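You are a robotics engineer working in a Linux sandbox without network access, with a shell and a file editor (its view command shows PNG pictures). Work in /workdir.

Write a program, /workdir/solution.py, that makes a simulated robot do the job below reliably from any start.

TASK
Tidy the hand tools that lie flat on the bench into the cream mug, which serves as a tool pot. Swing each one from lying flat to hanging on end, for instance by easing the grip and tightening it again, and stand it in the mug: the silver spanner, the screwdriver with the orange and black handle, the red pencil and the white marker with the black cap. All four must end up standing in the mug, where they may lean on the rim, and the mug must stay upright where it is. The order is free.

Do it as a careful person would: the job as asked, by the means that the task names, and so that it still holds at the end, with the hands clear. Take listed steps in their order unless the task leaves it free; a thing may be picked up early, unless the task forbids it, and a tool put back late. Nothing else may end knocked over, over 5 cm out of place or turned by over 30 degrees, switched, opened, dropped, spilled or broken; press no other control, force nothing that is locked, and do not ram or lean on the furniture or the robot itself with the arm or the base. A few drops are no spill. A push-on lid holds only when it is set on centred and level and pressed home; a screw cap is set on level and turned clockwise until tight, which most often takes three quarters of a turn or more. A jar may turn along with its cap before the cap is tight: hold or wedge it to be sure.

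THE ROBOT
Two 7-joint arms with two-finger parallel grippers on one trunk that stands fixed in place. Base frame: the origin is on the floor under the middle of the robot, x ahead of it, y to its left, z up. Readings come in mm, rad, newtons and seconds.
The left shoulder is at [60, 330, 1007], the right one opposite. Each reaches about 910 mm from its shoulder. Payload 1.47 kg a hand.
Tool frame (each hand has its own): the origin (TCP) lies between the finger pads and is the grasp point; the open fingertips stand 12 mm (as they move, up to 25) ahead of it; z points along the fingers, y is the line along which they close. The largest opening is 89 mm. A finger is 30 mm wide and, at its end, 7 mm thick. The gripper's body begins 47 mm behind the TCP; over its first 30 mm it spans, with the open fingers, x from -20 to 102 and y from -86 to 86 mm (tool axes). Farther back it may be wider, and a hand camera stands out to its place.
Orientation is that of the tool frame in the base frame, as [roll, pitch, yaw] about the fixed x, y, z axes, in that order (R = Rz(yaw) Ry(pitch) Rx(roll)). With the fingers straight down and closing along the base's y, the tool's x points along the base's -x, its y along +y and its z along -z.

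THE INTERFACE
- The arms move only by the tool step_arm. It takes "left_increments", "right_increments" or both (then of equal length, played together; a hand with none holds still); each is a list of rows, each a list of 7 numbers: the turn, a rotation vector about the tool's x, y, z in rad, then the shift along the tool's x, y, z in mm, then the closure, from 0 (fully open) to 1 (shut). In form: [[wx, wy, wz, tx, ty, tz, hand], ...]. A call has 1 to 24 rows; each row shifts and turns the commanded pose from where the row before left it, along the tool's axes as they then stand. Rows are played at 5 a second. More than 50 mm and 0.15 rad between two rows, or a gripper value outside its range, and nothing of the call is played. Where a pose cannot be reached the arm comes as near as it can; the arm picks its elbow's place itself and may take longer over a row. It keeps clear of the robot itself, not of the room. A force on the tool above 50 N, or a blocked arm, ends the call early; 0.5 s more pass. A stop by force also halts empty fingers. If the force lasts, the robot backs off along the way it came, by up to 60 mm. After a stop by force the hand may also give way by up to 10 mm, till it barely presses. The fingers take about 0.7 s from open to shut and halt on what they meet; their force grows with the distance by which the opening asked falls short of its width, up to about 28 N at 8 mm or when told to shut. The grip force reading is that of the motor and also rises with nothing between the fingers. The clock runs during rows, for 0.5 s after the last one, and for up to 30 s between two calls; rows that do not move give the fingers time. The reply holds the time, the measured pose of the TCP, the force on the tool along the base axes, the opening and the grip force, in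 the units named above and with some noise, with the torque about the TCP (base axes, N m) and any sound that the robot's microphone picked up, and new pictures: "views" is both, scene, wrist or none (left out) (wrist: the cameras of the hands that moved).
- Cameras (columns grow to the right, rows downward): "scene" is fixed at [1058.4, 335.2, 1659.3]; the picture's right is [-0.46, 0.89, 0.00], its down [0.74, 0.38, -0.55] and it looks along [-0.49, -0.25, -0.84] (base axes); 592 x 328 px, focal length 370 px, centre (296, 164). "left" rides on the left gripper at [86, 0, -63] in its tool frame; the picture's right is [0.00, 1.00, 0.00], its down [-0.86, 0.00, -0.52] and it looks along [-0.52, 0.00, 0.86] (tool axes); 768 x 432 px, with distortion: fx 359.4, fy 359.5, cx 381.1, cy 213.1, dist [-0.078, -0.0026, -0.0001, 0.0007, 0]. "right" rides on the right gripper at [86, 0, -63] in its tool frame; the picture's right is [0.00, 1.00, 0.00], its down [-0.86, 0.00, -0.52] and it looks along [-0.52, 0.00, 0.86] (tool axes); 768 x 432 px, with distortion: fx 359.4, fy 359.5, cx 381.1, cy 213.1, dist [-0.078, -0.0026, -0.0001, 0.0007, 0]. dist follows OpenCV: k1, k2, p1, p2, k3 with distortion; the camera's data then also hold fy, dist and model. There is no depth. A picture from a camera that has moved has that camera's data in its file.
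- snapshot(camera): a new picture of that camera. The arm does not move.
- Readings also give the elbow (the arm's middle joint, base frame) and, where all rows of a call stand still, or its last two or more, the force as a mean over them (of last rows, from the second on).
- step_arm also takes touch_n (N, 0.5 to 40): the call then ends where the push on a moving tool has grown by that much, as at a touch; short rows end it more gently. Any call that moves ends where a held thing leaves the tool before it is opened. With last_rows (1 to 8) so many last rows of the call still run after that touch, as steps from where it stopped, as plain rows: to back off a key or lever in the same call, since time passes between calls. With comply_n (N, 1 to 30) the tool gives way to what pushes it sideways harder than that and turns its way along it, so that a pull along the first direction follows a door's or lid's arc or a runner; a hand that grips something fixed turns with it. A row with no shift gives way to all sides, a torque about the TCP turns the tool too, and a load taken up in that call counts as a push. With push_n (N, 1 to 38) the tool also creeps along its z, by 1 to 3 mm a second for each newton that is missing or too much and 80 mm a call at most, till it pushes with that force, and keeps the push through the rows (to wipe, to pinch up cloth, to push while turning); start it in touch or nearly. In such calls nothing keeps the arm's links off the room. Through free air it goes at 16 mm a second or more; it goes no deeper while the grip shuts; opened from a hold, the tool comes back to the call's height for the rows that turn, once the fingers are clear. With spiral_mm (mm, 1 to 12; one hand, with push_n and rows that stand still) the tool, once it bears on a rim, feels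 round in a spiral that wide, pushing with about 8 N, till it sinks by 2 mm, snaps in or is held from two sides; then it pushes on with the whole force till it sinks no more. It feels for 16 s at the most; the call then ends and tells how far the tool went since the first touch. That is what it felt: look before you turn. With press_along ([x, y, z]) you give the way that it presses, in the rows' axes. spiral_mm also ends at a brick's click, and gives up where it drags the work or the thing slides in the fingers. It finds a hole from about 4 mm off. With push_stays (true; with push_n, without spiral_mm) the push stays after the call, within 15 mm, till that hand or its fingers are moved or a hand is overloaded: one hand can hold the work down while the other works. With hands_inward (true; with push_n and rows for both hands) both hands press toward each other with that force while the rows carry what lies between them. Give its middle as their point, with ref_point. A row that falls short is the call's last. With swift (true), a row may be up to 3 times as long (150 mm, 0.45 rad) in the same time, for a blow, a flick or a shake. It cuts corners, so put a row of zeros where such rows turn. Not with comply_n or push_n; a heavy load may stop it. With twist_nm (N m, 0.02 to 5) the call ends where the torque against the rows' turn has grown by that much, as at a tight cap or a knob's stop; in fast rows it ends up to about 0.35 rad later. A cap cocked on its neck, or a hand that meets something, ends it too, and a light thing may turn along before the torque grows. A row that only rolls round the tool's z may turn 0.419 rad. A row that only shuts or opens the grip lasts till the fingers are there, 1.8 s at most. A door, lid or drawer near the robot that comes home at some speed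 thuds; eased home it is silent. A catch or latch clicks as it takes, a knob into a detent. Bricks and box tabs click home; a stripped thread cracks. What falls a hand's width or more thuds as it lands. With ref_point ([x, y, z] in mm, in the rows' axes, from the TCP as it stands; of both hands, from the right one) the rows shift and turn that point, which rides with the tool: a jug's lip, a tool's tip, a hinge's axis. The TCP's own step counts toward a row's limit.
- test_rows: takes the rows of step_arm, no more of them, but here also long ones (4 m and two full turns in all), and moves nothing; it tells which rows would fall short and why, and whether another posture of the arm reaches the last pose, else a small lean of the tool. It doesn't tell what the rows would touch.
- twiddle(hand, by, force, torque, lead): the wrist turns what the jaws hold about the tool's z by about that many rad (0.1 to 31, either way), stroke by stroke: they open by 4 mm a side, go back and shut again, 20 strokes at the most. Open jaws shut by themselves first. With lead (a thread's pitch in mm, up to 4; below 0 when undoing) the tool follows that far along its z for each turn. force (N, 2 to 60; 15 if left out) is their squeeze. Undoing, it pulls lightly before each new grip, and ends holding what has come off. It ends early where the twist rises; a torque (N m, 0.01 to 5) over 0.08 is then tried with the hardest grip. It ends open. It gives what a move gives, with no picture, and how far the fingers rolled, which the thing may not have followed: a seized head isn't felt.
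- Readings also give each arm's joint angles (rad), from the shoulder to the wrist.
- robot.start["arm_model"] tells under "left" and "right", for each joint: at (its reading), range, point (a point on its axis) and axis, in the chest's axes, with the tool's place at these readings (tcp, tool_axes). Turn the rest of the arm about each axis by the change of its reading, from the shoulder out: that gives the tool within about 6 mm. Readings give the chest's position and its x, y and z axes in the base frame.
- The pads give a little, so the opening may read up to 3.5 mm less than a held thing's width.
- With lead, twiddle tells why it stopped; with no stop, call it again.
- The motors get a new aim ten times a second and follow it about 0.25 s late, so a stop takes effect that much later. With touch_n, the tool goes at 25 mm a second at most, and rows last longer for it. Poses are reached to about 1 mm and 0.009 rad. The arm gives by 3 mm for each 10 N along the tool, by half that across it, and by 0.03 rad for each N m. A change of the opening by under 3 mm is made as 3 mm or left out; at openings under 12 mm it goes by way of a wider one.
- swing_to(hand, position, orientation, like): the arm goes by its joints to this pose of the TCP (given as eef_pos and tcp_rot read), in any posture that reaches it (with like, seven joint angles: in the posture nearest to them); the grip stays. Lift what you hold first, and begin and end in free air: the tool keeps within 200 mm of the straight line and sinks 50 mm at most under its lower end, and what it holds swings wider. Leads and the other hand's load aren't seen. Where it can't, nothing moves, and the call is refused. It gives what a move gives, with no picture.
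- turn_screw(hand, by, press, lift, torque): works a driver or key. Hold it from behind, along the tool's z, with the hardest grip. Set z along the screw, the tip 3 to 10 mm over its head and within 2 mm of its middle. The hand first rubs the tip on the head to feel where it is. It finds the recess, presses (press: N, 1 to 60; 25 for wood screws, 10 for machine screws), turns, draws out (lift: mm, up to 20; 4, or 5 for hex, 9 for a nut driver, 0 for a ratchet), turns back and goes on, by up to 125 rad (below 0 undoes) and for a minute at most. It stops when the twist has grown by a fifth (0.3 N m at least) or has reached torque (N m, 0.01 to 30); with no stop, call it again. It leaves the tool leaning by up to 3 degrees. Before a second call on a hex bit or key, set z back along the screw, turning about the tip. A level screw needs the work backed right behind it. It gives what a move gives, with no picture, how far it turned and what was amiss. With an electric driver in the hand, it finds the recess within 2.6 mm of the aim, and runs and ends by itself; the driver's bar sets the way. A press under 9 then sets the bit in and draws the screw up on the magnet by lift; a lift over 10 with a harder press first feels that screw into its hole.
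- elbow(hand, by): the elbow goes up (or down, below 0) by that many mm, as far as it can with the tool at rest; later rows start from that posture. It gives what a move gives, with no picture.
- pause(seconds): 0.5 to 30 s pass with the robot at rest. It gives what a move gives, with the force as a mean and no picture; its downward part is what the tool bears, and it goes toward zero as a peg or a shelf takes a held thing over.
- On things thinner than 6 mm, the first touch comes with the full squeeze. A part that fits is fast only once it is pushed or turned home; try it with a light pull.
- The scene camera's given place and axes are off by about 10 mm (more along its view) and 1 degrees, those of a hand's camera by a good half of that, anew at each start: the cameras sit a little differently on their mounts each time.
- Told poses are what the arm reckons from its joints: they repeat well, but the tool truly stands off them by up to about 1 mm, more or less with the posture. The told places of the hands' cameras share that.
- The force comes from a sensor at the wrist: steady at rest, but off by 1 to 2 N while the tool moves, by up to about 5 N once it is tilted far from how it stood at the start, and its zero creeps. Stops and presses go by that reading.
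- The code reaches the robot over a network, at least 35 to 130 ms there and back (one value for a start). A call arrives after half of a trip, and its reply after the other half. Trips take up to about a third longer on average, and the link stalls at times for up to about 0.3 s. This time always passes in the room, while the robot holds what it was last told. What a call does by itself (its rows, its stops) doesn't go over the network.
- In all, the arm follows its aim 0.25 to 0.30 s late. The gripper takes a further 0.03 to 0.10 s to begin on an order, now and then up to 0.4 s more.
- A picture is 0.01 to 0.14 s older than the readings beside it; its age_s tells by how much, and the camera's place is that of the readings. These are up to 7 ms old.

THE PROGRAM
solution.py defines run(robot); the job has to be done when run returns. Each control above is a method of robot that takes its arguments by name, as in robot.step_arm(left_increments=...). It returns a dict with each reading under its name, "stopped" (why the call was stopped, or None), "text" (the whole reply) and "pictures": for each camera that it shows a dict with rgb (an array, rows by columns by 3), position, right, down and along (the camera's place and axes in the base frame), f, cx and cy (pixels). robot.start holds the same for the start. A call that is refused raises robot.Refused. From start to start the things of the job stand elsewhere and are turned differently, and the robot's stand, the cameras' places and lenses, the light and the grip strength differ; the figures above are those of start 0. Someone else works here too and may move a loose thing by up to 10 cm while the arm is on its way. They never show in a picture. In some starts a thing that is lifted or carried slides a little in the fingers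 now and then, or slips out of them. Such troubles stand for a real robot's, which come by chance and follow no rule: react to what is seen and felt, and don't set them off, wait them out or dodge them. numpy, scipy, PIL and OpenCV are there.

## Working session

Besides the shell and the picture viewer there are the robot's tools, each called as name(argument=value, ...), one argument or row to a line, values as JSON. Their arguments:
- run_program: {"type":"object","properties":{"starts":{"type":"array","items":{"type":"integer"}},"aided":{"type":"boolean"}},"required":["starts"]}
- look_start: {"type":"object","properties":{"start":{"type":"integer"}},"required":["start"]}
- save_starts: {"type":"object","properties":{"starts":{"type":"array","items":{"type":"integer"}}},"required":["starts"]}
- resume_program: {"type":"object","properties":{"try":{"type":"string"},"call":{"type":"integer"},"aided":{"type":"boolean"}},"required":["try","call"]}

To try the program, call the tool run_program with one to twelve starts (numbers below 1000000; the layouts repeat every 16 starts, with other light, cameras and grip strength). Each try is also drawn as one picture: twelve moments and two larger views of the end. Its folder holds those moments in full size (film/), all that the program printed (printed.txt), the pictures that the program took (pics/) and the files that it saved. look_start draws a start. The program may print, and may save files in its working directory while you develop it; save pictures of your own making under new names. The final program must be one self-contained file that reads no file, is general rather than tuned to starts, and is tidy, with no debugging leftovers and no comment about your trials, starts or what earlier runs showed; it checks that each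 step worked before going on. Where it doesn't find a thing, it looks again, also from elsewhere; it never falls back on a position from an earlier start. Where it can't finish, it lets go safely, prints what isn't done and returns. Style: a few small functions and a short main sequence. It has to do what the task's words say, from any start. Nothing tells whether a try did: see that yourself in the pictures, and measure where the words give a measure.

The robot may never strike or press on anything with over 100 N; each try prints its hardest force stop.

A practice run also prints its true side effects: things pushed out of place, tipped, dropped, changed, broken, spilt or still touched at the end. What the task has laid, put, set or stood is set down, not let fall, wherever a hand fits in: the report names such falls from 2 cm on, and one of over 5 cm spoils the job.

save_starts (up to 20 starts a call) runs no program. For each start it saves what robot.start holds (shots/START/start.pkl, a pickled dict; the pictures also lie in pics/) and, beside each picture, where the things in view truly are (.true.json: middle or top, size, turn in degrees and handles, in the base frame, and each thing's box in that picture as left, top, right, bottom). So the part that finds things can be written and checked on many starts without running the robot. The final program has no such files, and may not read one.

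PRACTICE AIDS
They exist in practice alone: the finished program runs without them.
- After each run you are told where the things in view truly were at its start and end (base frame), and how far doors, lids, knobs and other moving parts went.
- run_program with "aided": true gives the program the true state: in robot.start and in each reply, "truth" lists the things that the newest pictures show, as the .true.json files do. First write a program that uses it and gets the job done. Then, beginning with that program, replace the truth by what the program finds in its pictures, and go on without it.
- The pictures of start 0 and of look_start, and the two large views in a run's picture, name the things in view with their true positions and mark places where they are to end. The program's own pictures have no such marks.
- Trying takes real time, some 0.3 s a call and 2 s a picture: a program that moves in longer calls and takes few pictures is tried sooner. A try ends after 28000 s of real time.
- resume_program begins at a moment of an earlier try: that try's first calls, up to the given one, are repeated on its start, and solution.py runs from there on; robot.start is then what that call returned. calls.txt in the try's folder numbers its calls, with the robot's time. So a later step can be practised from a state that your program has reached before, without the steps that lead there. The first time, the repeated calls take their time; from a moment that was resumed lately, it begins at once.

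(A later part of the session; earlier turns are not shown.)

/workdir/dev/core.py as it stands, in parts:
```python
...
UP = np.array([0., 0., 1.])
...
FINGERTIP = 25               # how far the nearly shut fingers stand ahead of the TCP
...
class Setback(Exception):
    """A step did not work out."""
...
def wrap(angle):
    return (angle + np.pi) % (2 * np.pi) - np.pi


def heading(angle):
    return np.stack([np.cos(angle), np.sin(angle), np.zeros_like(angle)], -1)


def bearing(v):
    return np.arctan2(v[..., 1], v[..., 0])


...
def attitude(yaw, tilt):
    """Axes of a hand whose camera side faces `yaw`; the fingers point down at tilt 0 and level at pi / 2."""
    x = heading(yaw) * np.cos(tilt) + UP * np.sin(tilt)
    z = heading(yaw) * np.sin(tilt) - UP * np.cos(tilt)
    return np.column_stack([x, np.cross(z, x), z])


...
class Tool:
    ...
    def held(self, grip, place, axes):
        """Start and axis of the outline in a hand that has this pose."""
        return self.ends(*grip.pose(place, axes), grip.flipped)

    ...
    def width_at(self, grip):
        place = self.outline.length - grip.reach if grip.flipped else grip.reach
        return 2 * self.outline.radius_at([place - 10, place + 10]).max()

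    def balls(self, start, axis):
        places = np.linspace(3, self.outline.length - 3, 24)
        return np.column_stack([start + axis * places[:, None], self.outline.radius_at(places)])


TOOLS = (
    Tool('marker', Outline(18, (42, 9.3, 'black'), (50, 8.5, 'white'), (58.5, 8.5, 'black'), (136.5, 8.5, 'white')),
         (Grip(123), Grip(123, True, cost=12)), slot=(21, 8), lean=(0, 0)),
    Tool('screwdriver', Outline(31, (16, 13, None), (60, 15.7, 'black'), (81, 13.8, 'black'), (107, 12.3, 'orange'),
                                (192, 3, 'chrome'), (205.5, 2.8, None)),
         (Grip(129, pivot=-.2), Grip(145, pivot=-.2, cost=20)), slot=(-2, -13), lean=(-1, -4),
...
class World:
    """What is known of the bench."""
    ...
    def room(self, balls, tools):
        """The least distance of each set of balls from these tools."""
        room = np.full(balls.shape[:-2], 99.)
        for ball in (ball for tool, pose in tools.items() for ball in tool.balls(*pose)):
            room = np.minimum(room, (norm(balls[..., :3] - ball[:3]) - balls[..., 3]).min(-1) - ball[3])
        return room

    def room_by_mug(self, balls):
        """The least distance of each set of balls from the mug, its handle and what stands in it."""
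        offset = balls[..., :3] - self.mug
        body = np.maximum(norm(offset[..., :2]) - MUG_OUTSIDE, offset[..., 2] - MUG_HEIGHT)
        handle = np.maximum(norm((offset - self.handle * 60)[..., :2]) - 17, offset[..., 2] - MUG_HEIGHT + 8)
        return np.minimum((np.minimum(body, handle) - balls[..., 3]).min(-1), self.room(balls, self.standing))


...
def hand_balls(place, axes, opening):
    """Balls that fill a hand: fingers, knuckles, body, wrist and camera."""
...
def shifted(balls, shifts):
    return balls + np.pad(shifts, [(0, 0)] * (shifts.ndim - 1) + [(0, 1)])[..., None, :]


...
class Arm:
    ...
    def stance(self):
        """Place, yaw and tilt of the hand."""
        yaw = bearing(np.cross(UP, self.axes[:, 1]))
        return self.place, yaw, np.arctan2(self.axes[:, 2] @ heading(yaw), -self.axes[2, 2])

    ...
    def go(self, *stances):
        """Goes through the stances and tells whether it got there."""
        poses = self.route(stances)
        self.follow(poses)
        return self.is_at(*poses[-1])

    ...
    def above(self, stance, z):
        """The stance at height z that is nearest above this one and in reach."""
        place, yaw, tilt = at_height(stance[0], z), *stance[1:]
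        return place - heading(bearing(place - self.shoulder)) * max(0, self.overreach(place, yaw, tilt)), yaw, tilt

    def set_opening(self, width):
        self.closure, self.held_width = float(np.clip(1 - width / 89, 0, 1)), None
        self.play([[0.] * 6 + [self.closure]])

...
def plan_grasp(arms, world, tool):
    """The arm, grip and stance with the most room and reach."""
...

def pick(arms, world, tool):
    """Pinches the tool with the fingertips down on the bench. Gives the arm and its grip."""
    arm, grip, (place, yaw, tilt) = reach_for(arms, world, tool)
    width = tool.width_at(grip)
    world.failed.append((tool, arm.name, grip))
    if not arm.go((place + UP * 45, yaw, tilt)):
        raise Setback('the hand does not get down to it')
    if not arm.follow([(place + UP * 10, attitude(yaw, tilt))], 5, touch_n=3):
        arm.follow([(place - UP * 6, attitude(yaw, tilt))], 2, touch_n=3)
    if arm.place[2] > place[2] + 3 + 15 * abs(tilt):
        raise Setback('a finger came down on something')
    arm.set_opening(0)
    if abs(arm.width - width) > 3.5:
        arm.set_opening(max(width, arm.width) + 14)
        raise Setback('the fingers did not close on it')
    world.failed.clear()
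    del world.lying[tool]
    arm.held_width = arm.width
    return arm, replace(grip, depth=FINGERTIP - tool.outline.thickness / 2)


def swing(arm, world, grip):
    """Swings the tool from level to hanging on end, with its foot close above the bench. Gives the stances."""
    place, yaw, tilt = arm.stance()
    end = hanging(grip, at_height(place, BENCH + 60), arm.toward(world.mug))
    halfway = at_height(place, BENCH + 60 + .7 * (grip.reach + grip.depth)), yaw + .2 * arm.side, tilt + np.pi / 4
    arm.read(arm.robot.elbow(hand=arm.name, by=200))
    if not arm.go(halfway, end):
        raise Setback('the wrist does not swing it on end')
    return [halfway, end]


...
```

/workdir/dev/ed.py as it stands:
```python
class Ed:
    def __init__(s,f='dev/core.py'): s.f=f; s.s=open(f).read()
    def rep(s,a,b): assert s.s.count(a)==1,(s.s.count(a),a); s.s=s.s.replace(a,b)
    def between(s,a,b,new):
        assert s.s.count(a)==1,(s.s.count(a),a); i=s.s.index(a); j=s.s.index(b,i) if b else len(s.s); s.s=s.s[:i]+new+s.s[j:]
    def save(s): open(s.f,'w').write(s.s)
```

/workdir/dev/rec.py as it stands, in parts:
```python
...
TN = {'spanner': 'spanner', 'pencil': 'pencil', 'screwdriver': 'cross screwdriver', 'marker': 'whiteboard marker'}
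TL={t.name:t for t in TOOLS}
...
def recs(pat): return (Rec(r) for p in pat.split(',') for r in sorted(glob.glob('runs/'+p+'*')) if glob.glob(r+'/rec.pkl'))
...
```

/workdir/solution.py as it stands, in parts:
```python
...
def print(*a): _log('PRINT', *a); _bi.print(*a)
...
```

run_program(
  starts=[25,26,27,28,29,30,31,32,33,34,35,36],
  aided=true,
)

```text
start 25: the program ran to its end; ended at 298 s after 159 calls; force stops 0; side effects: none; picture: runs/015_start25/film.png
truly, at the start (base frame, mm): spanner middle [614.0, 204.0, 754.0], turned 83.0 degrees; mug middle [705.0, 111.0, 797.0], turned 99.0 degrees; cross screwdriver middle [562.0, -194.0, 765.0], turned 92.0 degrees; pencil middle [765.0, 353.0, 754.0], turned -132.0 degrees; whiteboard marker middle [677.0, -276.0, 759.0], turned -90.0 degrees
truly, at the end (base frame, mm): spanner middle [704.0, 125.0, 843.0], turned 82.0 degrees; mug middle [705.0, 111.0, 797.0], turned 99.0 degrees; cross screwdriver middle [698.0, 77.0, 858.0], turned -101.0 degrees; pencil middle [681.0, 80.0, 839.0], turned -95.0 degrees; whiteboard marker middle [727.0, 99.0, 834.0], turned 39.0 degrees
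truly, parts that move: home key slides from 0 (shut) to 2 (open) mm: -0 at the start, -0 to -0 on the way, -0 at the end; tilt down key slides from 0 (shut) to 2 (open) mm: -0 at the start, -0 to -0 on the way, -0 at the end; shutter key slides from 0 (shut) to 2 (open) mm: -0 at the start, -0 to -0 on the way, -0 at the end; elbow down key slides from 0 (shut) to 2 (open) mm: -0 at the start, -0 to -0 on the way, -0 at the end; tilt up key slides from 0 (shut) to 2 (open) mm: -0 at the start, -0 to -0 on the way, -0 at the end; lift down key slides from 0 (shut) to 2 (open) mm: -0 at the start, -0 to -0 on the way, -0 at the end; elbow up key slides from 0 (shut) to 2 (open) mm: -0 at the start, -0 to -0 on the way, -0 at the end; pan right key slides from 0 (shut) to 2 (open) mm: -0 at the start, -0 to -0 on the way, -0 at the end
All four tools stand in the mug.

start 26: the program ran to its end; ended at 486 s after 262 calls; force stops 0; side effects: none; picture: runs/015_start26/film.png
truly, at the start (base frame, mm): spanner middle [521.0, 305.0, 754.0], turned -98.0 degrees; mug middle [628.0, 187.0, 797.0], turned 161.0 degrees; cross screwdriver middle [480.0, -96.0, 765.0], turned -104.0 degrees; pencil middle [687.0, 407.0, 754.0], turned 34.0 degrees; whiteboard marker middle [627.0, -176.0, 759.0], turned -90.0 degrees; black marker cap middle [570.0, -176.0, 759.0], turned -90.0 degrees
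truly, at the end (base frame, mm): spanner middle [636.0, 212.0, 843.0], turned -71.0 degrees; mug middle [628.0, 187.0, 797.0], turned 161.0 degrees; cross screwdriver middle [640.0, 173.0, 858.0], turned 83.0 degrees; pencil middle [622.0, 164.0, 836.0], turned -89.0 degrees; whiteboard marker middle [666.0, 187.0, 834.0], turned 42.0 degrees; black marker cap middle [665.0, 188.0, 777.0], turned 42.0 degrees
truly, parts that move: home key slides from 0 (shut) to 2 (open) mm: -0 at the start, -0 to -0 on the way, -0 at the end; shutter key slides from 0 (shut) to 2 (open) mm: -0 at the start, -0 to -0 on the way, -0 at the end; tilt down key slides from 0 (shut) to 2 (open) mm: -0 at the start, -0 to -0 on the way, -0 at the end; tilt up key slides from 0 (shut) to 2 (open) mm: -0 at the start, -0 to -0 on the way, -0 at the end; elbow down key slides from 0 (shut) to 2 (open) mm: -0 at the start, -0 to -0 on the way, -0 at the end; parts scale tare button slides from 0 (shut) to 2 (open) mm: -0 at the start, -0 to -0 on the way, -0 at the end; tight bore of the green idler wheel slides from 0 (shut) to 5 (open) mm: 0 at the start, 0 to 0 on the way, 0 at the end; lens focus ring turns from 0 (shut) to 120 (open) degrees: 0 at the start, 0 to 0 on the way, 0 at the end
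screwdriver: it has slipped
screwdriver: it has slipped
screwdriver: it has slipped
All four tools stand in the mug.

start 27: the program ran to its end; ended at 361 s after 197 calls; force stops 0; side effects: none; picture: runs/015_start27/film.png
truly, at the start (base frame, mm): spanner middle [576.0, 313.0, 754.0], turned 104.0 degrees; mug middle [640.0, 39.0, 797.0], turned -114.0 degrees; cross screwdriver middle [493.0, -148.0, 765.0], turned 87.0 degrees; pencil middle [620.0, 176.0, 754.0], turned -15.0 degrees; whiteboard marker middle [627.0, -276.0, 759.0], turned -90.0 degrees; black marker cap middle [570.0, -276.0, 759.0], turned -90.0 degrees
truly, at the end (base frame, mm): spanner middle [636.0, 87.0, 842.0], turned -65.0 degrees; mug middle [640.0, 39.0, 797.0], turned -114.0 degrees; cross screwdriver middle [643.0, 39.0, 858.0], turned -104.0 degrees; pencil middle [625.0, 39.0, 834.0], turned 92.0 degrees; whiteboard marker middle [667.0, 66.0, 834.0], turned 37.0 degrees
truly, parts that move: home key slides from 0 (shut) to 2 (open) mm: -0 at the start, -0 to -0 on the way, -0 at the end; tilt down key slides from 0 (shut) to 2 (open) mm: -0 at the start, -0 to -0 on the way, -0 at the end; shutter key slides from 0 (shut) to 2 (open) mm: -0 at the start, -0 to -0 on the way, -0 at the end; elbow down key slides from 0 (shut) to 2 (open) mm: -0 at the start, -0 to -0 on the way, -0 at the end; tilt up key slides from 0 (shut) to 2 (open) mm: -0 at the start, -0 to -0 on the way, -0 at the end; elbow up key slides from 0 (shut) to 2 (open) mm: -0 at the start, -0 to -0 on the way, -0 at the end; lift down key slides from 0 (shut) to 2 (open) mm: -0 at the start, -0 to -0 on the way, -0 at the end; parts scale tare button slides from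 0 (shut) to 2 (open) mm: -0 at the start, -0 to -0 on the way, -0 at the end
spanner: it has slipped
All four tools stand in the mug.

start 28: the program ran to its end; ended at 357 s after 193 calls; force stops 0; side effects: none; picture: runs/015_start28/film.png
truly, at the start (base frame, mm): spanner middle [487.0, 394.0, 754.0], turned 102.0 degrees; mug middle [618.0, 51.0, 797.0], turned 14.0 degrees; cross screwdriver middle [540.0, -150.0, 765.0], turned -90.0 degrees; pencil middle [664.0, 419.0, 754.0], turned 108.0 degrees; whiteboard marker middle [627.0, -176.0, 759.0], turned -90.0 degrees; black marker cap middle [570.0, -176.0, 759.0], turned -90.0 degrees
truly, at the end (base frame, mm): spanner middle [592.0, 79.0, 846.0], turned -79.0 degrees; mug middle [618.0, 51.0, 797.0], turned 14.0 degrees; cross screwdriver middle [620.0, 29.0, 858.0], turned -30.0 degrees; pencil middle [593.0, 27.0, 830.0], turned -91.0 degrees; whiteboard marker middle [621.0, 57.0, 834.0], turned 44.0 degrees
truly, parts that move: home key slides from 0 (shut) to 2 (open) mm: -0 at the start, -0 to -0 on the way, -0 at the end; shutter key slides from 0 (shut) to 2 (open) mm: -0 at the start, -0 to -0 on the way, -0 at the end; tilt down key slides from 0 (shut) to 2 (open) mm: -0 at the start, -0 to -0 on the way, -0 at the end; tilt up key slides from 0 (shut) to 2 (open) mm: -0 at the start, -0 to -0 on the way, -0 at the end; elbow down key slides from 0 (shut) to 2 (open) mm: -0 at the start, -0 to -0 on the way, -0 at the end; lens focus ring turns from 0 (shut) to 120 (open) degrees: 0 at the start, 0 to 0 on the way, 0 at the end; camera head turns from 0 (shut) to 40 (open) degrees: 0 at the start, 0 to 0 on the way, 0 at the end; parts scale tare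 button slides from 0 (shut) to 2 (open) mm: -0 at the start, -0 to -0 on the way, -0 at the end
pencil: it has slipped
All four tools stand in the mug.

start 29: the program ran to its end; ended at 308 s after 164 calls; force stops 0; side effects: none; picture: runs/015_start29/film.png
truly, at the start (base frame, mm): spanner middle [565.0, 400.0, 754.0], turned -92.0 degrees; mug middle [617.0, 122.0, 797.0], turned -59.0 degrees; cross screwdriver middle [540.0, -200.0, 765.0], turned -90.0 degrees; pencil middle [674.0, 296.0, 754.0], turned 58.0 degrees; whiteboard marker middle [627.0, -226.0, 759.0], turned -90.0 degrees
truly, at the end (base frame, mm): spanner middle [598.0, 169.0, 843.0], turned -80.0 degrees; mug middle [617.0, 122.0, 797.0], turned -59.0 degrees; cross screwdriver middle [627.0, 120.0, 856.0], turned -21.0 degrees; pencil middle [598.0, 114.0, 833.0], turned -67.0 degrees; whiteboard marker middle [625.0, 147.0, 835.0], turned 47.0 degrees; black marker cap middle [624.0, 147.0, 777.0], turned 47.0 degrees
truly, parts that move: home key slides from 0 (shut) to 2 (open) mm: -0 at the start, -0 to -0 on the way, -0 at the end; shutter key slides from 0 (shut) to 2 (open) mm: -0 at the start, -0 to -0 on the way, -0 at the end; tilt down key slides from 0 (shut) to 2 (open) mm: -0 at the start, -0 to -0 on the way, -0 at the end; tilt up key slides from 0 (shut) to 2 (open) mm: -0 at the start, -0 to -0 on the way, -0 at the end; elbow down key slides from 0 (shut) to 2 (open) mm: -0 at the start, -0 to -0 on the way, -0 at the end; elbow up key slides from 0 (shut) to 2 (open) mm: -0 at the start, -0 to -0 on the way, -0 at the end; lens focus ring turns from 0 (shut) to 120 (open) degrees: 0 at the start, 0 to 0 on the way, 0 at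 the end; camera head turns from 0 (shut) to 40 (open) degrees: 0 at the start, 0 to 0 on the way, 0 at the end
All four tools stand in the mug.

start 30: the program ran to its end; ended at 314 s after 162 calls; force stops 0; side effects: none; picture: runs/015_start30/film.png
truly, at the start (base frame, mm): spanner middle [556.0, 321.0, 754.0], turned -76.0 degrees; mug middle [662.0, 52.0, 797.0], turned -80.0 degrees; cross screwdriver middle [590.0, -150.0, 765.0], turned -90.0 degrees; pencil middle [690.0, 430.0, 754.0], turned -131.0 degrees; whiteboard marker middle [677.0, -176.0, 759.0], turned -90.0 degrees; black marker cap middle [620.0, -176.0, 759.0], turned -90.0 degrees
truly, at the end (base frame, mm): spanner middle [654.0, 101.0, 843.0], turned -72.0 degrees; mug middle [662.0, 52.0, 797.0], turned -80.0 degrees; cross screwdriver middle [656.0, 54.0, 858.0], turned -100.0 degrees; pencil middle [638.0, 53.0, 833.0], turned 88.0 degrees; whiteboard marker middle [676.0, 79.0, 834.0], turned 43.0 degrees
truly, parts that move: home key slides from 0 (shut) to 2 (open) mm: -0 at the start, -0 to -0 on the way, -0 at the end; shutter key slides from 0 (shut) to 2 (open) mm: -0 at the start, -0 to -0 on the way, -0 at the end; tilt down key slides from 0 (shut) to 2 (open) mm: -0 at the start, -0 to -0 on the way, -0 at the end; tilt up key slides from 0 (shut) to 2 (open) mm: -0 at the start, -0 to -0 on the way, -0 at the end; elbow down key slides from 0 (shut) to 2 (open) mm: -0 at the start, -0 to -0 on the way, -0 at the end; parts scale tare button slides from 0 (shut) to 2 (open) mm: -0 at the start, -0 to -0 on the way, -0 at the end; tight bore of the green idler wheel slides from 0 (shut) to 5 (open) mm: 0 at the start, 0 to 0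 on the way, 0 at the end; lens focus ring turns from 0 (shut) to 120 (open) degrees: 0 at the start, 0 to 0 on the way, 0 at the end
All four tools stand in the mug.

start 31: the program ran to its end; ended at 433 s after 238 calls; force stops 0; side effects: none; picture: runs/015_start31/film.png
truly, at the start (base frame, mm): spanner middle [603.0, 211.0, 754.0], turned 163.0 degrees; mug middle [647.0, -52.0, 797.0], turned -126.0 degrees; cross screwdriver middle [598.0, -194.0, 765.0], turned -6.0 degrees; pencil middle [773.0, 146.0, 754.0], turned 5.0 degrees; whiteboard marker middle [677.0, -276.0, 759.0], turned -90.0 degrees
truly, at the end (base frame, mm): spanner middle [650.0, -5.0, 843.0], turned -74.0 degrees; mug middle [647.0, -52.0, 797.0], turned -126.0 degrees; cross screwdriver middle [644.0, -45.0, 858.0], turned 166.0 degrees; pencil middle [630.0, -48.0, 836.0], turned 81.0 degrees; whiteboard marker middle [675.0, -32.0, 834.0], turned 32.0 degrees
truly, parts that move: home key slides from 0 (shut) to 2 (open) mm: -0 at the start, -0 to -0 on the way, -0 at the end; tilt down key slides from 0 (shut) to 2 (open) mm: -0 at the start, -0 to -0 on the way, -0 at the end; shutter key slides from 0 (shut) to 2 (open) mm: -0 at the start, -0 to -0 on the way, -0 at the end; elbow down key slides from 0 (shut) to 2 (open) mm: -0 at the start, -0 to -0 on the way, -0 at the end; tilt up key slides from 0 (shut) to 2 (open) mm: -0 at the start, -0 to -0 on the way, -0 at the end; lift down key slides from 0 (shut) to 2 (open) mm: -0 at the start, -0 to -0 on the way, -0 at the end; elbow up key slides from 0 (shut) to 2 (open) mm: -0 at the start, -0 to -0 on the way, -0 at the end; parts scale tare button slides from 0 (shut) to 2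 (open) mm: -0 at the start, -0 to -0 on the way, -0 at the end
screwdriver: the fingers did not close on it
screwdriver: it is first moved to where the hand has room
All four tools stand in the mug.

start 32: the program ran to its end; ended at 308 s after 164 calls; force stops 0; side effects: none; picture: runs/015_start32/film.png
truly, at the start (base frame, mm): spanner middle [638.0, 392.0, 754.0], turned -88.0 degrees; mug middle [688.0, 95.0, 797.0], turned 77.0 degrees; cross screwdriver middle [612.0, -47.0, 765.0], turned -16.0 degrees; pencil middle [747.0, 392.0, 754.0], turned -89.0 degrees; whiteboard marker middle [677.0, -176.0, 759.0], turned -90.0 degrees; black marker cap middle [620.0, -176.0, 759.0], turned -90.0 degrees
truly, at the end (base frame, mm): spanner middle [673.0, 109.0, 844.0], turned -70.0 degrees; mug middle [688.0, 95.0, 797.0], turned 77.0 degrees; cross screwdriver middle [676.0, 61.0, 858.0], turned -99.0 degrees; pencil middle [659.0, 62.0, 837.0], turned -90.0 degrees; whiteboard marker middle [701.0, 87.0, 834.0], turned 51.0 degrees
truly, parts that move: home key slides from 0 (shut) to 2 (open) mm: -0 at the start, -0 to -0 on the way, -0 at the end; shutter key slides from 0 (shut) to 2 (open) mm: -0 at the start, -0 to -0 on the way, -0 at the end; tilt down key slides from 0 (shut) to 2 (open) mm: -0 at the start, -0 to -0 on the way, -0 at the end; tilt up key slides from 0 (shut) to 2 (open) mm: -0 at the start, -0 to -0 on the way, -0 at the end; elbow down key slides from 0 (shut) to 2 (open) mm: -0 at the start, -0 to -0 on the way, -0 at the end; parts scale tare button slides from 0 (shut) to 2 (open) mm: -0 at the start, -0 to -0 on the way, -0 at the end; tight bore of the green idler wheel slides from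 0 (shut) to 5 (open) mm: 0 at the start, 0 to 0 on the way, 0 at the end; lens focus ring turns from 0 (shut) to 120 (open) degrees: 0 at the start, 0 to 0 on the way, 0 at the end
All four tools stand in the mug.

start 33: the program ran to its end; ended at 303 s after 160 calls; force stops 0; side effects: none; picture: runs/015_start33/film.png
truly, at the start (base frame, mm): spanner middle [656.0, 217.0, 754.0], turned 166.0 degrees; mug middle [672.0, 90.0, 797.0], turned 116.0 degrees; cross screwdriver middle [590.0, -200.0, 765.0], turned -90.0 degrees; pencil middle [731.0, 406.0, 754.0], turned -136.0 degrees; whiteboard marker middle [677.0, -226.0, 759.0], turned -90.0 degrees
truly, at the end (base frame, mm): spanner middle [670.0, 105.0, 843.0], turned -77.0 degrees; mug middle [672.0, 90.0, 797.0], turned 116.0 degrees; cross screwdriver middle [673.0, 58.0, 858.0], turned -101.0 degrees; pencil middle [655.0, 56.0, 838.0], turned -86.0 degrees; whiteboard marker middle [700.0, 83.0, 834.0], turned 37.0 degrees
truly, parts that move: home key slides from 0 (shut) to 2 (open) mm: -0 at the start, -0 to -0 on the way, -0 at the end; tilt down key slides from 0 (shut) to 2 (open) mm: -0 at the start, -0 to -0 on the way, -0 at the end; shutter key slides from 0 (shut) to 2 (open) mm: -0 at the start, -0 to -0 on the way, -0 at the end; elbow down key slides from 0 (shut) to 2 (open) mm: -0 at the start, -0 to -0 on the way, -0 at the end; tilt up key slides from 0 (shut) to 2 (open) mm: -0 at the start, -0 to -0 on the way, -0 at the end; elbow up key slides from 0 (shut) to 2 (open) mm: -0 at the start, -0 to -0 on the way, -0 at the end; lift down key slides from 0 (shut) to 2 (open) mm: -0 at the start, -0 to -0 on the way, -0 at the end; parts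 scale tare button slides from 0 (shut) to 2 (open) mm: -0 at the start, -0 to -0 on the way, -0 at the end
All four tools stand in the mug.

start 34: the program ran to its end; ended at 305 s after 159 calls; force stops 0; side effects: none; picture: runs/015_start34/film.png
truly, at the start (base frame, mm): spanner middle [560.0, 150.0, 754.0], turned -98.0 degrees; mug middle [684.0, 54.0, 797.0], turned 159.0 degrees; cross screwdriver middle [587.0, -146.0, 765.0], turned 165.0 degrees; pencil middle [658.0, 294.0, 754.0], turned -118.0 degrees; whiteboard marker middle [677.0, -226.0, 759.0], turned -90.0 degrees; black marker cap middle [620.0, -226.0, 759.0], turned -90.0 degrees
truly, at the end (base frame, mm): spanner middle [694.0, 80.0, 843.0], turned -73.0 degrees; mug middle [684.0, 54.0, 797.0], turned 159.0 degrees; cross screwdriver middle [697.0, 34.0, 858.0], turned -108.0 degrees; pencil middle [679.0, 31.0, 835.0], turned -91.0 degrees; whiteboard marker middle [722.0, 60.0, 834.0], turned 31.0 degrees
truly, parts that move: home key slides from 0 (shut) to 2 (open) mm: -0 at the start, -0 to -0 on the way, -0 at the end; tilt down key slides from 0 (shut) to 2 (open) mm: -0 at the start, -0 to -0 on the way, -0 at the end; shutter key slides from 0 (shut) to 2 (open) mm: -0 at the start, -0 to -0 on the way, -0 at the end; tilt up key slides from 0 (shut) to 2 (open) mm: -0 at the start, -0 to -0 on the way, -0 at the end; elbow up key slides from 0 (shut) to 2 (open) mm: -0 at the start, -0 to -0 on the way, -0 at the end; lift down key slides from 0 (shut) to 2 (open) mm: -0 at the start, -0 to -0 on the way, -0 at the end; elbow down key slides from 0 (shut) to 2 (open) mm: -0 at the start, -0 to -0 on the way, -0 at the end; parts scale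 tare button slides from 0 (shut) to 2 (open) mm: -0 at the start, -0 to -0 on the way, -0 at the end
All four tools stand in the mug.

start 35: the program ran to its end; ended at 302 s after 160 calls; force stops 0; side effects: none; picture: runs/015_start35/film.png
truly, at the start (base frame, mm): spanner middle [408.0, 231.0, 754.0], turned 41.0 degrees; mug middle [511.0, 23.0, 797.0], turned -51.0 degrees; cross screwdriver middle [404.0, -171.0, 765.0], turned -84.0 degrees; pencil middle [566.0, 359.0, 754.0], turned -96.0 degrees; whiteboard marker middle [527.0, -276.0, 759.0], turned -90.0 degrees; black marker cap middle [470.0, -276.0, 759.0], turned -90.0 degrees; short printed finger link middle [675.0, 205.0, 754.0], turned -114.0 degrees; thumb nut middle [650.0, 60.0, 764.0], turned -63.0 degrees; clamp plate middle [650.0, 60.0, 762.0], turned -63.0 degrees; long printed finger link middle [715.0, 235.0, 754.0], turned -38.0 degrees; parts tray middle [675.0, -135.0, 760.0], turned -90.0 degrees
truly, at the end (base frame, mm): spanner middle [493.0, 69.0, 843.0], turned -75.0 degrees; mug middle [511.0, 23.0, 797.0], turned -51.0 degrees; cross screwdriver middle [492.0, 24.0, 858.0], turned -98.0 degrees; pencil middle [472.0, 25.0, 837.0], turned -101.0 degrees; whiteboard marker middle [519.0, 45.0, 834.0], turned 48.0 degrees; parts scale tare button middle [639.0, -415.0, 769.0], slid to -0.0 (shut 0.0, open 2.0); black marker cap middle [518.0, 45.0, 777.0], turned 48.0 degrees
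truly, parts that move: parts scale tare button slides from 0 (shut) to 2 (open) mm: -0 at the start, -0 to -0 on the way, -0 at the end; home key slides from 0 (shut) to 2 (open) mm: -0 at the start, -0 to -0 on the way, -0 at the end; shutter key slides from 0 (shut) to 2 (open) mm: -0 at the start, -0 to -0 on the way, -0 at the end; tilt down key slides from 0 (shut) to 2 (open) mm: -0 at the start, -0 to -0 on the way, -0 at the end; tilt up key slides from 0 (shut) to 2 (open) mm: -0 at the start, -0 to -0 on the way, -0 at the end; elbow down key slides from 0 (shut) to 2 (open) mm: -0 at the start, -0 to -0 on the way, -0 at the end; elbow up key slides from 0 (shut) to 2 (open) mm: -0 at the start, -0 to -0 on the way, -0 at the end; lift down key slides from 0 (shut) to 2 (open) mm: -0 at the start, -0 to -0 on the way, -0 at the end
All four tools stand in the mug.

start 36: the program ran to its end; ended at 628 s after 357 calls; force stops 0; side effects: screwdriver on the floor; picture: runs/015_start36/film.png
truly, at the start (base frame, mm): spanner middle [624.0, 231.0, 754.0], turned 167.0 degrees; mug middle [697.0, 7.0, 797.0], turned -92.0 degrees; cross screwdriver middle [541.0, -219.0, 765.0], turned -90.0 degrees; pencil middle [685.0, 395.0, 754.0], turned -67.0 degrees; whiteboard marker middle [677.0, -226.0, 759.0], turned -90.0 degrees; black marker cap middle [620.0, -226.0, 759.0], turned -90.0 degrees
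truly, at the end (base frame, mm): spanner middle [690.0, 56.0, 843.0], turned -78.0 degrees; mug middle [697.0, 7.0, 797.0], turned -92.0 degrees; cross screwdriver middle [303.0, -139.0, 15.0], turned 96.0 degrees; pencil middle [708.0, 6.0, 830.0], turned -72.0 degrees; whiteboard marker middle [716.0, 33.0, 834.0], turned 37.0 degrees
truly, parts that move: home key slides from 0 (shut) to 2 (open) mm: -0 at the start, -0 to -0 on the way, -0 at the end; tilt down key slides from 0 (shut) to 2 (open) mm: -0 at the start, -0 to -0 on the way, -0 at the end; shutter key slides from 0 (shut) to 2 (open) mm: -0 at the start, -0 to -0 on the way, -0 at the end; elbow down key slides from 0 (shut) to 2 (open) mm: -0 at the start, -0 to -0 on the way, -0 at the end; tilt up key slides from 0 (shut) to 2 (open) mm: -0 at the start, -0 to -0 on the way, -0 at the end; elbow up key slides from 0 (shut) to 2 (open) mm: -0 at the start, -0 to -0 on the way, -0 at the end; lift down key slides from 0 (shut) to 2 (open) mm: -0 at the start, -0 to -0 on the way, -0 at the end; parts scale tare button slides from 0 (shut) to 2 (open) mm: -0 at the start, -0 to -0 on the way, -0 at the end
screwdriver: it has slipped
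spanner: it has slipped
spanner: it has slipped
Not seen standing in the mug: screwdriver.
```

```bash
cd /workdir; awk '$1>=58 && $1<=92' runs/015_start36/log.txt | cut -c1-230; echo; awk '$1>=58 && $1<=190' runs/015_start26/log.txt | grep -A2 'plan_carry' | cut -c1-230; grep -H 'REFUSED\|SHORT' runs/015_*/log.txt | cut -c1-220
```

```text
 58  116.3       swing r [ 399 -330 1100] w 88.8 q [-0.1 -0.9 -0.   2.5  0.2  1.  -0.4] elb 1237 F [-0. -0. -0.]  
 59  117.1       step_ r [ 400 -330 1100] w 88.8 q [-0.1 -0.9 -0.   2.5  0.2  1.  -0.4] elb 1238 F [-0. -0. -0.]  
 59  117.1 find_mug [12, 13, 14] 0.55 [698.1  25.3 750. ] err [0.4 0.8] (0.3s)
 59  117.1 find_handle -92 true -92.0 (0.0s)
 59  117.1 find_standing marker [12, 13, 14] 0.60 mid [714.  32. 837.] ax [  4.   3. 100.] err [-1.7 -1.2  3.2] (0.4s)
 59  117.1 plan_grasp right (129, False, -0.2, False) [ 540.9 -244.   775. ] yaw -90 (0.0s)
 60  119.2       step_ r [ 400 -330 1100] w 19.6 q [-0.1 -0.9 -0.   2.5  0.2  1.  -0.4] elb 1238 F [-0. -0. -0.]  
 61  123.2       step_ r [ 541 -244 1010] w 19.6 q [-0.5  0.   0.5  1.9  0.2  1.2  1.6] elb 1299 F [-0.  0.  0.]  
 62  124.8       step_ r [ 541 -244  856] w 19.6 q [-0.4  0.2  0.5  2.2  0.1  0.8  1.6] elb 1282 F [0. 0. 0.]  
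 63  124.8 find_lying screwdriver [15] 0.76 mid [ 539. -216.  766.] ax [  -1. -100.    0.] err [-1.5  2.6  0.5] (0.3s)
 63  124.8 plan_grasp right (129, False, -0.2, False) [ 539.1 -244.6  775. ] yaw -90 (0.1s)
 64  126.2       step_ r [ 539 -244  820] w 19.6 q [-0.4  0.3  0.5  2.2  0.1  0.7  1.6] elb 1273 F [0. 0. 0.]  
 65  128.1       step_ r [ 539 -245  785] w 19.6 q [-0.4  0.4  0.5  2.2  0.   0.6  1.6] elb 1260 F [0. 0. 0.]  
 66  129.9       step_ r [ 539 -245  778] w 19.6 q [-0.4  0.4  0.5  2.2  0.   0.6  1.7] elb 1257 F [0. 0. 1.] STOP stopped in row 6 (right hand): the force on the tool changed 
 67  131.1       step_ r [ 539 -245  778] w 6.0 q [-0.4  0.4  0.5  2.2  0.   0.6  1.7] elb 1257 F [ 0. -0.  1.]  
 67  131.1 plan_carry [array([ 539., -245.,  820.]), array([ 539., -245.,  820.]), array([ 664., -269.,  820.]), array([ 664., -269.,  820.]), array([ 664., -269.,  820.])] (0.4s)
 68  133.1       step_ r [ 618 -260  820] w 0.0 q [-0.3  0.5  0.4  1.9 -0.   0.8  1.7] elb 1237 F [ 0. -0.  1.] STOP stopped in row 6 (right hand): the held thing left the tool; 
 69  133.9       step_ r [ 618 -260  820] w 0.0 q [-0.3  0.5  0.4  1.9 -0.   0.8  1.7] elb 1237 F [0. 0. 0.]  
 70  135.2       step_ r [ 540 -245  820] w 0.0 q [-0.4  0.3  0.5  2.2  0.1  0.7  1.6] elb 1275 F [0. 0. 0.]  
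 71  136.0       step_ r [ 539 -244  819] w 0.0 q [-0.4  0.3  0.5  2.2  0.1  0.7  1.6] elb 1273 F [0. 0. 0.]  
 72  136.8       step_ r [ 539 -245  820] w 0.0 q [-0.4  0.3  0.5  2.2  0.1  0.7  1.6] elb 1274 F [0. 0. 0.]  
 73  138.2       step_ r [ 664 -269  820] w 0.0 q [-0.3  0.7  0.4  1.6 -0.1  0.9  1.7] elb 1210 F [0. 0. 0.]  
 74  143.6       step_ r [ 665 -268  821] w 0.0 q [-0.4  0.8  0.7  1.5 -0.8  1.2 -0.8] elb 1177 F [ 0. -0. -0.]  
 75  144.8       step_ r [ 664 -269  821] w 0.0 q [-0.4  0.8  0.8  1.6 -0.8  1.2 -1.1] elb 1183 F [ 0. -0. -0.]  
 76  145.6       step_ r [ 665 -269  820] w 0.0 q [-0.4  0.8  0.8  1.6 -0.8  1.2 -1.1] elb 1182 F [-0. -0. -0.]  
 77  147.0       step_ r [ 665 -269  820] w 55.2 q [-0.4  0.8  0.8  1.6 -0.8  1.2 -1.1] elb 1182 F [-0. -0. -0.]  
 77  147.0 PRINT screwdriver: it has slipped
 78  149.3       step_ r [ 662 -258 1070] w 55.2 q [-0.3  0.6  0.9  1.  -0.7  1.7 -1.3] elb 1221 F [ 0. -0. -0.]  
 79  151.8       swing r [ 400 -330 1099] w 55.2 q [-0.1 -0.9 -0.   2.5  0.2  1.  -0.4] elb 1237 F [-0. -0. -0.]  
 80  153.0       step_ r [ 400 -330 1099] w 88.8 q [-0.1 -0.9 -0.   2.5  0.2  1.  -0.4] elb 1238 F [-0. -0. -1.]  
 81  153.8       swing l [ 400  330 1100] w 88.8 q [-0.1 -0.9 -0.   2.5  0.2  1.  -0.4] elb 1237 F [ 0. -0.  0.]  
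 82  154.6       step_ l [ 400  330 1100] w 88.8 q [-0.1 -0.9 -0.   2.5  0.2  1.  -0.4] elb 1237 F [ 0. -0.  0.]  
 83  157.9       step_ l [ 626  295 1022] w 88.8 q [-0.4  0.4  0.7  1.5 -0.5  1.4  1.8] elb 1265 F [ 0. -0.  0.]  
 85  161.0       step_ l [ 549  261 1061] w 88.8 q [-0.2 -0.4  0.3  2.5  0.1  0.4  0.1] elb 1296 F [ 0. -0.  0.]  
 87  164.1       step_ l [ 553  300 1007] w 88.8 q [ 0.3  0.  -0.4  2.   0.6  1.2 -1.8] elb 1298 F [ 0. -0.  0.]  
 89  166.5       step_ l [ 588  176 1010] w 88.8 q [ 0.4  0.  -0.1  2.   0.   0.8 -0.1] elb 1300 F [ 0. -0.  0.]  
 91  167.8       step_ l [ 572  183 1071] w 88.8 q [ 0.4 -0.1 -0.1  2.   0.   0.9 -0.1] elb 1303 F [ 1. -0. -0.]  
 92  169.4       swing l [ 400  330 1100] w 88.8 q [-0.1 -0.9 -0.   2.5  0.2  1.  -0.4] elb 1239 F [ 0. -0.  0.]  

 69  135.8 plan_carry [array([ 475., -121.,  820.]), array([ 475., -121.,  820.]), array([ 608., -116.,  820.]), array([ 608., -116.,  820.]), array([ 608., -116.,  820.])] (0.4s)
 70  141.2       step_ r [ 609 -117  819] w 0.0 q [-0.2  0.9  0.9  1.4 -0.6  1.3  0.7] elb 1157 F [ 0. -0. -0.] STOP stopped in row 22 (right hand): the held thing left the tool 
 71  142.0       step_ r [ 609 -117  819] w 0.0 q [-0.2  0.9  0.9  1.4 -0.6  1.3  0.7] elb 1158 F [-0. -0.  0.]  
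--
103  199.2 plan_carry [array([ 622., -124.,  820.]), array([ 622., -124.,  820.]), array([ 608., -116.,  820.]), array([ 608., -116.,  820.]), array([ 608., -116.,  820.])] (0.3s)
104  204.6       step_ r [ 608 -115  820] w 6.0 q [-0.   0.7  0.6  1.7 -0.7  1.  -1.1] elb 1210 F [-0. -0. -1.]  
105  205.7       elbow r [ 608 -116  820] w 6.0 q [ 0.   0.6  0.5  1.7 -0.6  1.  -1.1] elb 1215 F [-0.  0. -1.]  
--
134  253.3 plan_carry [array([556., -61., 820.]), array([556., -61., 820.]), array([ 608., -116.,  820.]), array([ 608., -116.,  820.]), array([ 608., -116.,  820.])] (0.8s)
135  255.8       step_ r [ 609 -114  820] w 0.0 q [ 0.3  0.6  0.2  1.6 -0.4  1.  -1.1] elb 1219 F [-0. -0. -0.] STOP stopped in row 9 (right hand): the held thing left the tool; 
136  256.6       step_ r [ 609 -114  820] w 0.0 q [ 0.3  0.6  0.2  1.6 -0.4  1.  -1.1] elb 1219 F [-0. -0. -0.]  
--
167  304.3 plan_carry [array([603., -93., 820.]), array([603., -93., 820.]), array([ 608., -116.,  820.]), array([ 608., -116.,  820.]), array([ 608., -116.,  820.])] (0.2s)
168  307.0       step_ r [ 608 -116  820] w 6.0 q [ 0.2  0.6  0.2  1.7 -0.4  0.9 -1.2] elb 1221 F [-0. -0. -1.]  
169  307.9       elbow r [ 608 -116  820] w 6.0 q [ 0.2  0.6  0.2  1.7 -0.4  0.9 -1.2] elb 1221 F [-0. -0. -1.]  
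runs/015_start36/log.txt:199  349.2 SHORT left [666. 306. 913.] [-83.  45.] by [-6. 19. 20.] 42.0
```

View /workdir/runs/015_start36/film.png

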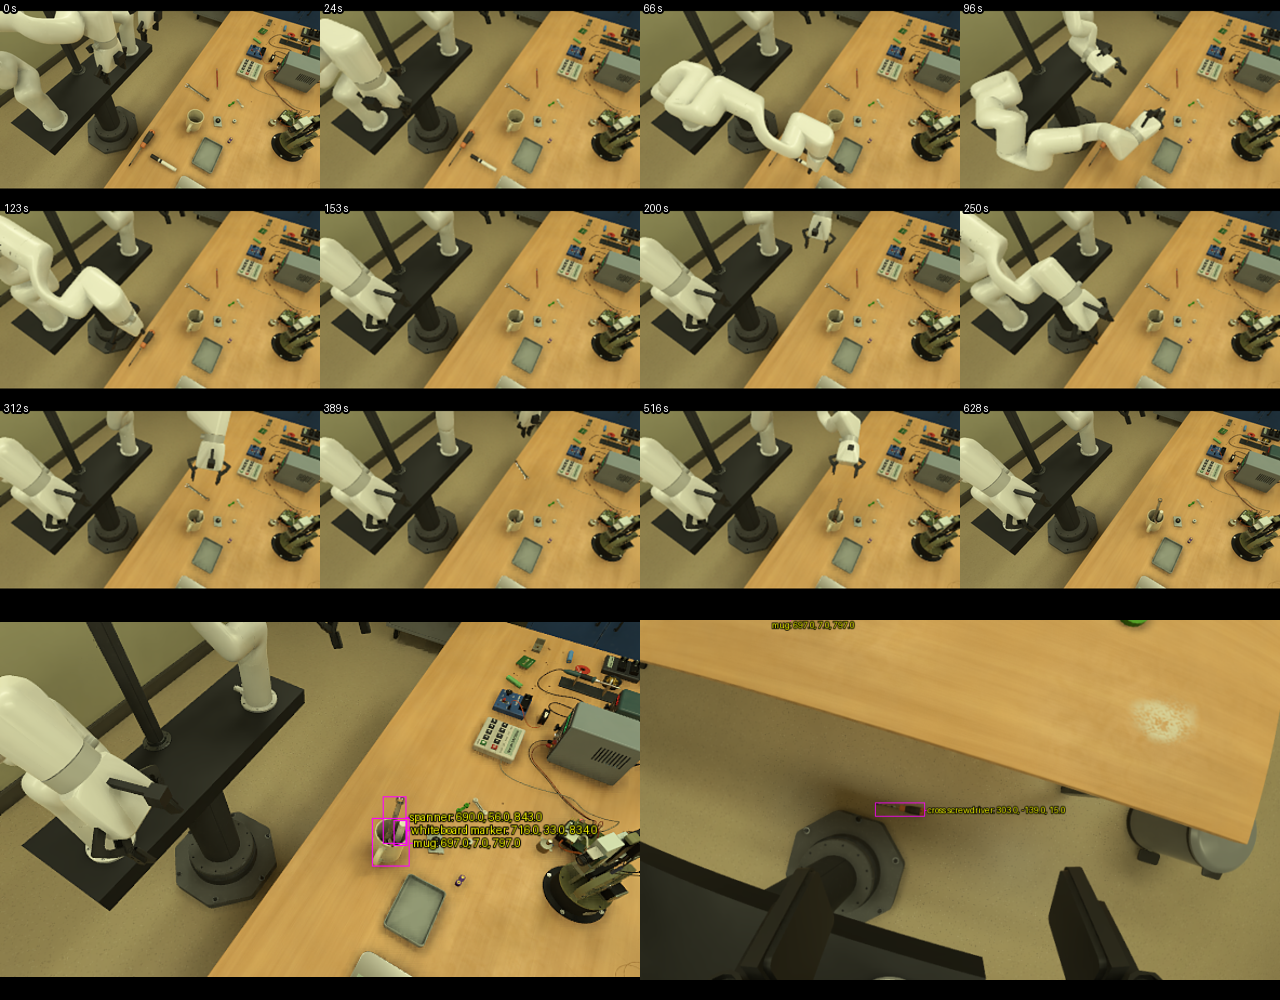

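```bash
cd /workdir; cat > dev/exp1.py <<'E'


def run(robot):
    for i in range(4):
        r = robot.snapshot(camera='scene')
        print([(t['centre'], t.get('yaw'), t.get('tilt')) for t in r['truth'] if 'screwdriver' in t['name']])
        robot.snapshot(camera='right')
        robot.pause(seconds=.5)
E
cat dev/core.py dev/exp1.py > solution.py
```

```text
(no output)
```

resume_program(
  try="015_start36",
  call=68,
  aided=true,
)

```text
start 36: the program ran to its end; ended at 138 s after 12 calls; force stops 0; side effects: screwdriver on the floor; picture: runs/016_start36/film.png
truly, at the start (base frame, mm): spanner middle [624.0, 231.0, 754.0], turned 167.0 degrees; mug middle [697.0, 7.0, 797.0], turned -92.0 degrees; cross screwdriver middle [541.0, -219.0, 765.0], turned -90.0 degrees; pencil middle [685.0, 395.0, 754.0], turned -67.0 degrees; whiteboard marker middle [677.0, -226.0, 759.0], turned -90.0 degrees; black marker cap middle [620.0, -226.0, 759.0], turned -90.0 degrees
truly, at the end (base frame, mm): spanner middle [624.0, 231.0, 754.0], turned 167.0 degrees; mug middle [697.0, 7.0, 797.0], turned -92.0 degrees; cross screwdriver middle [303.0, -139.0, 15.0], turned 96.0 degrees; pencil middle [685.0, 395.0, 754.0], turned -67.0 degrees; whiteboard marker middle [716.0, 33.0, 834.0], turned 37.0 degrees; parts scale tare button middle [789.0, -365.0, 769.0], slid to -0.0 (shut 0.0, open 2.0); ball bearing middle [785.0, -450.0, 753.0], turned -90.0 degrees; parts scale middle [875.0, -310.0, 759.0], turned -90.0 degrees; parts tray middle [825.0, -85.0, 760.0], turned -90.0 degrees; black marker cap middle [715.0, 34.0, 777.0], turned 37.0 degrees; tight bore of the green idler wheel middle [800.0, -510.0, 758.0],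 slid to 0.0 (shut 0.0, open 5.0); green idler wheel middle [800.0, -510.0, 756.0], turned -90.0 degrees; small purple finger knuckle middle [892.0, 42.0, 756.0], turned -102.0 degrees; thumb nut middle [800.0, 110.0, 764.0], turned -63.0 degrees; clamp plate middle [800.0, 110.0, 762.0], turned -63.0 degrees
truly, parts that move: home key slides from 0 (shut) to 2 (open) mm: -0 at the start, -0 to -0 on the way, -0 at the end; tilt down key slides from 0 (shut) to 2 (open) mm: -0 at the start, -0 to -0 on the way, -0 at the end; shutter key slides from 0 (shut) to 2 (open) mm: -0 at the start, -0 to -0 on the way, -0 at the end; elbow down key slides from 0 (shut) to 2 (open) mm: -0 at the start, -0 to -0 on the way, -0 at the end; tilt up key slides from 0 (shut) to 2 (open) mm: -0 at the start, -0 to -0 on the way, -0 at the end; elbow up key slides from 0 (shut) to 2 (open) mm: -0 at the start, -0 to -0 on the way, -0 at the end; lift down key slides from 0 (shut) to 2 (open) mm: -0 at the start, -0 to -0 on the way, -0 at the end; parts scale tare button slides from 0 (shut) to 2 (open) mm: -0 at the start, -0 to -0 on the way, -0 at the end
[([436.0, -153.0, 589.0], -115.0, 92)]
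[([303.0, -139.0, 15.0], 96.0, 22)]
[([303.0, -139.0, 15.0], 96.0, 22)]
[([303.0, -139.0, 15.0], 96.0, 22)]
```

```bash
cd /workdir; python3 - <<'E'
import sys; sys.path.insert(0,'dev')
from ed import *
e=Ed()
e.rep('''def pick(arms, world, tool):''','''def skim(arm, world, tool, grip):
    """Moves the tool in from the front edge, just off the bench, so that a slip does not send it to the floor."""
    place, yaw, tilt = arm.stance()
    rod = tool.balls(*tool.held(grip, place, arm.axes))
    distance = world.mug[0] - max(rod[:, 0].mean() + 30, rod[:, 0].max() - 30)
    way = np.arange(0, distance, 10)[:, None] * (1, 0, 0) + UP * 8
    moved = shifted(np.vstack([rod, hand_balls(place, arm.axes, arm.width)]), way)
    free = way[np.cumprod(np.minimum(world.room_by_mug(moved), world.room(moved, world.lying)) > 10) > 0]
    if len(free) > 2:
        arm.go(*(arm.above((point, yaw, tilt), point[2]) for point in place + free[[0, -1]]))


def pick(arms, world, tool):''')
e.between('''    arm.set_opening(0)
    if abs(arm.width - width) > 3.5:''','''def swing(arm, world, grip):''','''    arm.set_opening(0)
    grip = replace(grip, depth=FINGERTIP - tool.outline.thickness / 2)
    del world.lying[tool]
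    if abs(arm.width - width) < 3.5:
        skim(arm, world, tool, grip)
    if abs(arm.width - width) >= 3.5:
        arm.set_opening(max(width, arm.width) + 14)
        raise Setback('the fingers do not hold it')
    world.failed.clear()
    arm.held_width = arm.width
    return arm, grip


''')
e.save()
E
cat > dev/t11.py <<'E'
# skim lengths in all layouts
from kin import *
from rec import recs, TN, TL
import types, time
robot=types.SimpleNamespace(start=S); arms=[Arm(robot,'left'),Arm(robot,'right')]
for R in recs('008,007'):
    w=World(); w.mug=[c for c in R.calls if c['kind']=='mug'][0]['r'][0]; w.handle=heading(np.radians(R.calls[0]['truth']['mug']['yaw']))
    for t in TOOLS: w.lying[t]=max([c for c in R.calls if c['kind']=='lying' and c['tool']==t.name][:2],key=lambda c:c['r'][1])['r'][0]
    out=[]; edge=R.calls[0]['truth']['whiteboard marker']['centre'][0]-177
    for t in TOOLS:
        a,g,(p,y,tl)=plan_grasp(arms,w,t); a.place,a.axes,a.width=p,attitude(y,tl),t.width_at(g); a.roll=wrap(y-bearing(p-a.shoulder)); b=t.balls(*w.lying.pop(t))
        res=[p]; a.go=lambda *s:res.append(s[-1][0])
        skim(a,w,t,replace(g,depth=25-t.outline.thickness/2))
        out.append('%s x %d..%d +%d'%(t.name[:3],b[:,0].min()-edge,b[:,0].max()-edge,res[-1][0]-p[0]))
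    print(R.name.ljust(12),'mug %d'%(w.mug[0]-edge),' | '.join(o.ljust(22) for o in out))
E
python3 dev/t11.py
```

```text
008_start10  mug 192 mar x 101..232 +0      | scr x 10..51 +129      | pen x 168..309 +0      | spa x 58..80 +40      
008_start11  mug 198 mar x 100..230 +0      | scr x 36..52 +60       | pen x 89..253 +0       | spa x 106..145 +40    
008_start12  mug 150 mar x 101..232 +0      | scr x 90..91 +20       | pen x 186..238 +0      | spa x 20..54 +80      
008_start13  mug 158 mar x 101..231 +0      | scr x 90..90 +30       | pen x 180..270 +0      | spa x 112..115 +0     
008_start14  mug 159 mar x 102..232 +0      | scr x 90..92 +30       | pen x 134..242 +0      | spa x 32..76 +70      
008_start15  mug 155 mar x 103..234 +0      | scr x -2..195 +0       | pen x 190..358 +0      | spa x 20..182 +0      
008_start2   mug 200 mar x 103..234 +0      | scr x -7..186 +40      | pen x 116..195 +0      | spa x 48..71 +50      
008_start3   mug 150 mar x 100..231 +0      | scr x 41..70 +60       | pen x 208..223 +0      | spa x -8..121 +50     
008_start5   mug 199 mar x 101..232 +0      | scr x 47..238 +0       | pen x 131..218 +0      | spa x 14..43 +140     
008_start7   mug 142 mar x 101..231 +0      | scr x 34..67 +20       | pen x 82..250 +0       | spa x 17..41 +80      
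008_start8   mug 170 mar x 101..231 +0      | scr x 43..56 +90       | pen x 218..292 +0      | spa x 127..150 +0     
008_start9   mug 206 mar x 101..231 +0      | scr x 60..63 +110      | pen x 208..321 +0      | spa x 102..125 +50    
007_start0   mug 183 mar x 104..234 +0      | scr x 13..203 +0       | pen x 246..247 +0      | spa x 134..141 +0     
007_start1   mug 179 mar x 101..232 +0      | scr x 89..91 +50       | pen x 170..290 +0      | spa x 74..239 +0      
007_start4   mug 197 mar x 103..233 +0      | scr x 41..42 +120      | pen x 153..217 +0      | spa x 41..207 +20     
007_start6   mug 157 mar x 101..232 +0      | scr x -5..140 +40      | pen x 118..268 +0      | spa x 15..39 +80      
```

```bash
cd /workdir; sed -i 's/world.room(moved, world.lying)) > 10) > 0\]/world.room(moved, world.lying)) > 20) > 0]/' dev/core.py; grep -n 'free = way' dev/core.py; cat dev/core.py dev/wrap.py > solution.py
```

```text
771:    free = way[np.cumprod(np.minimum(world.room_by_mug(moved), world.room(moved, world.lying)) > 20) > 0]
```

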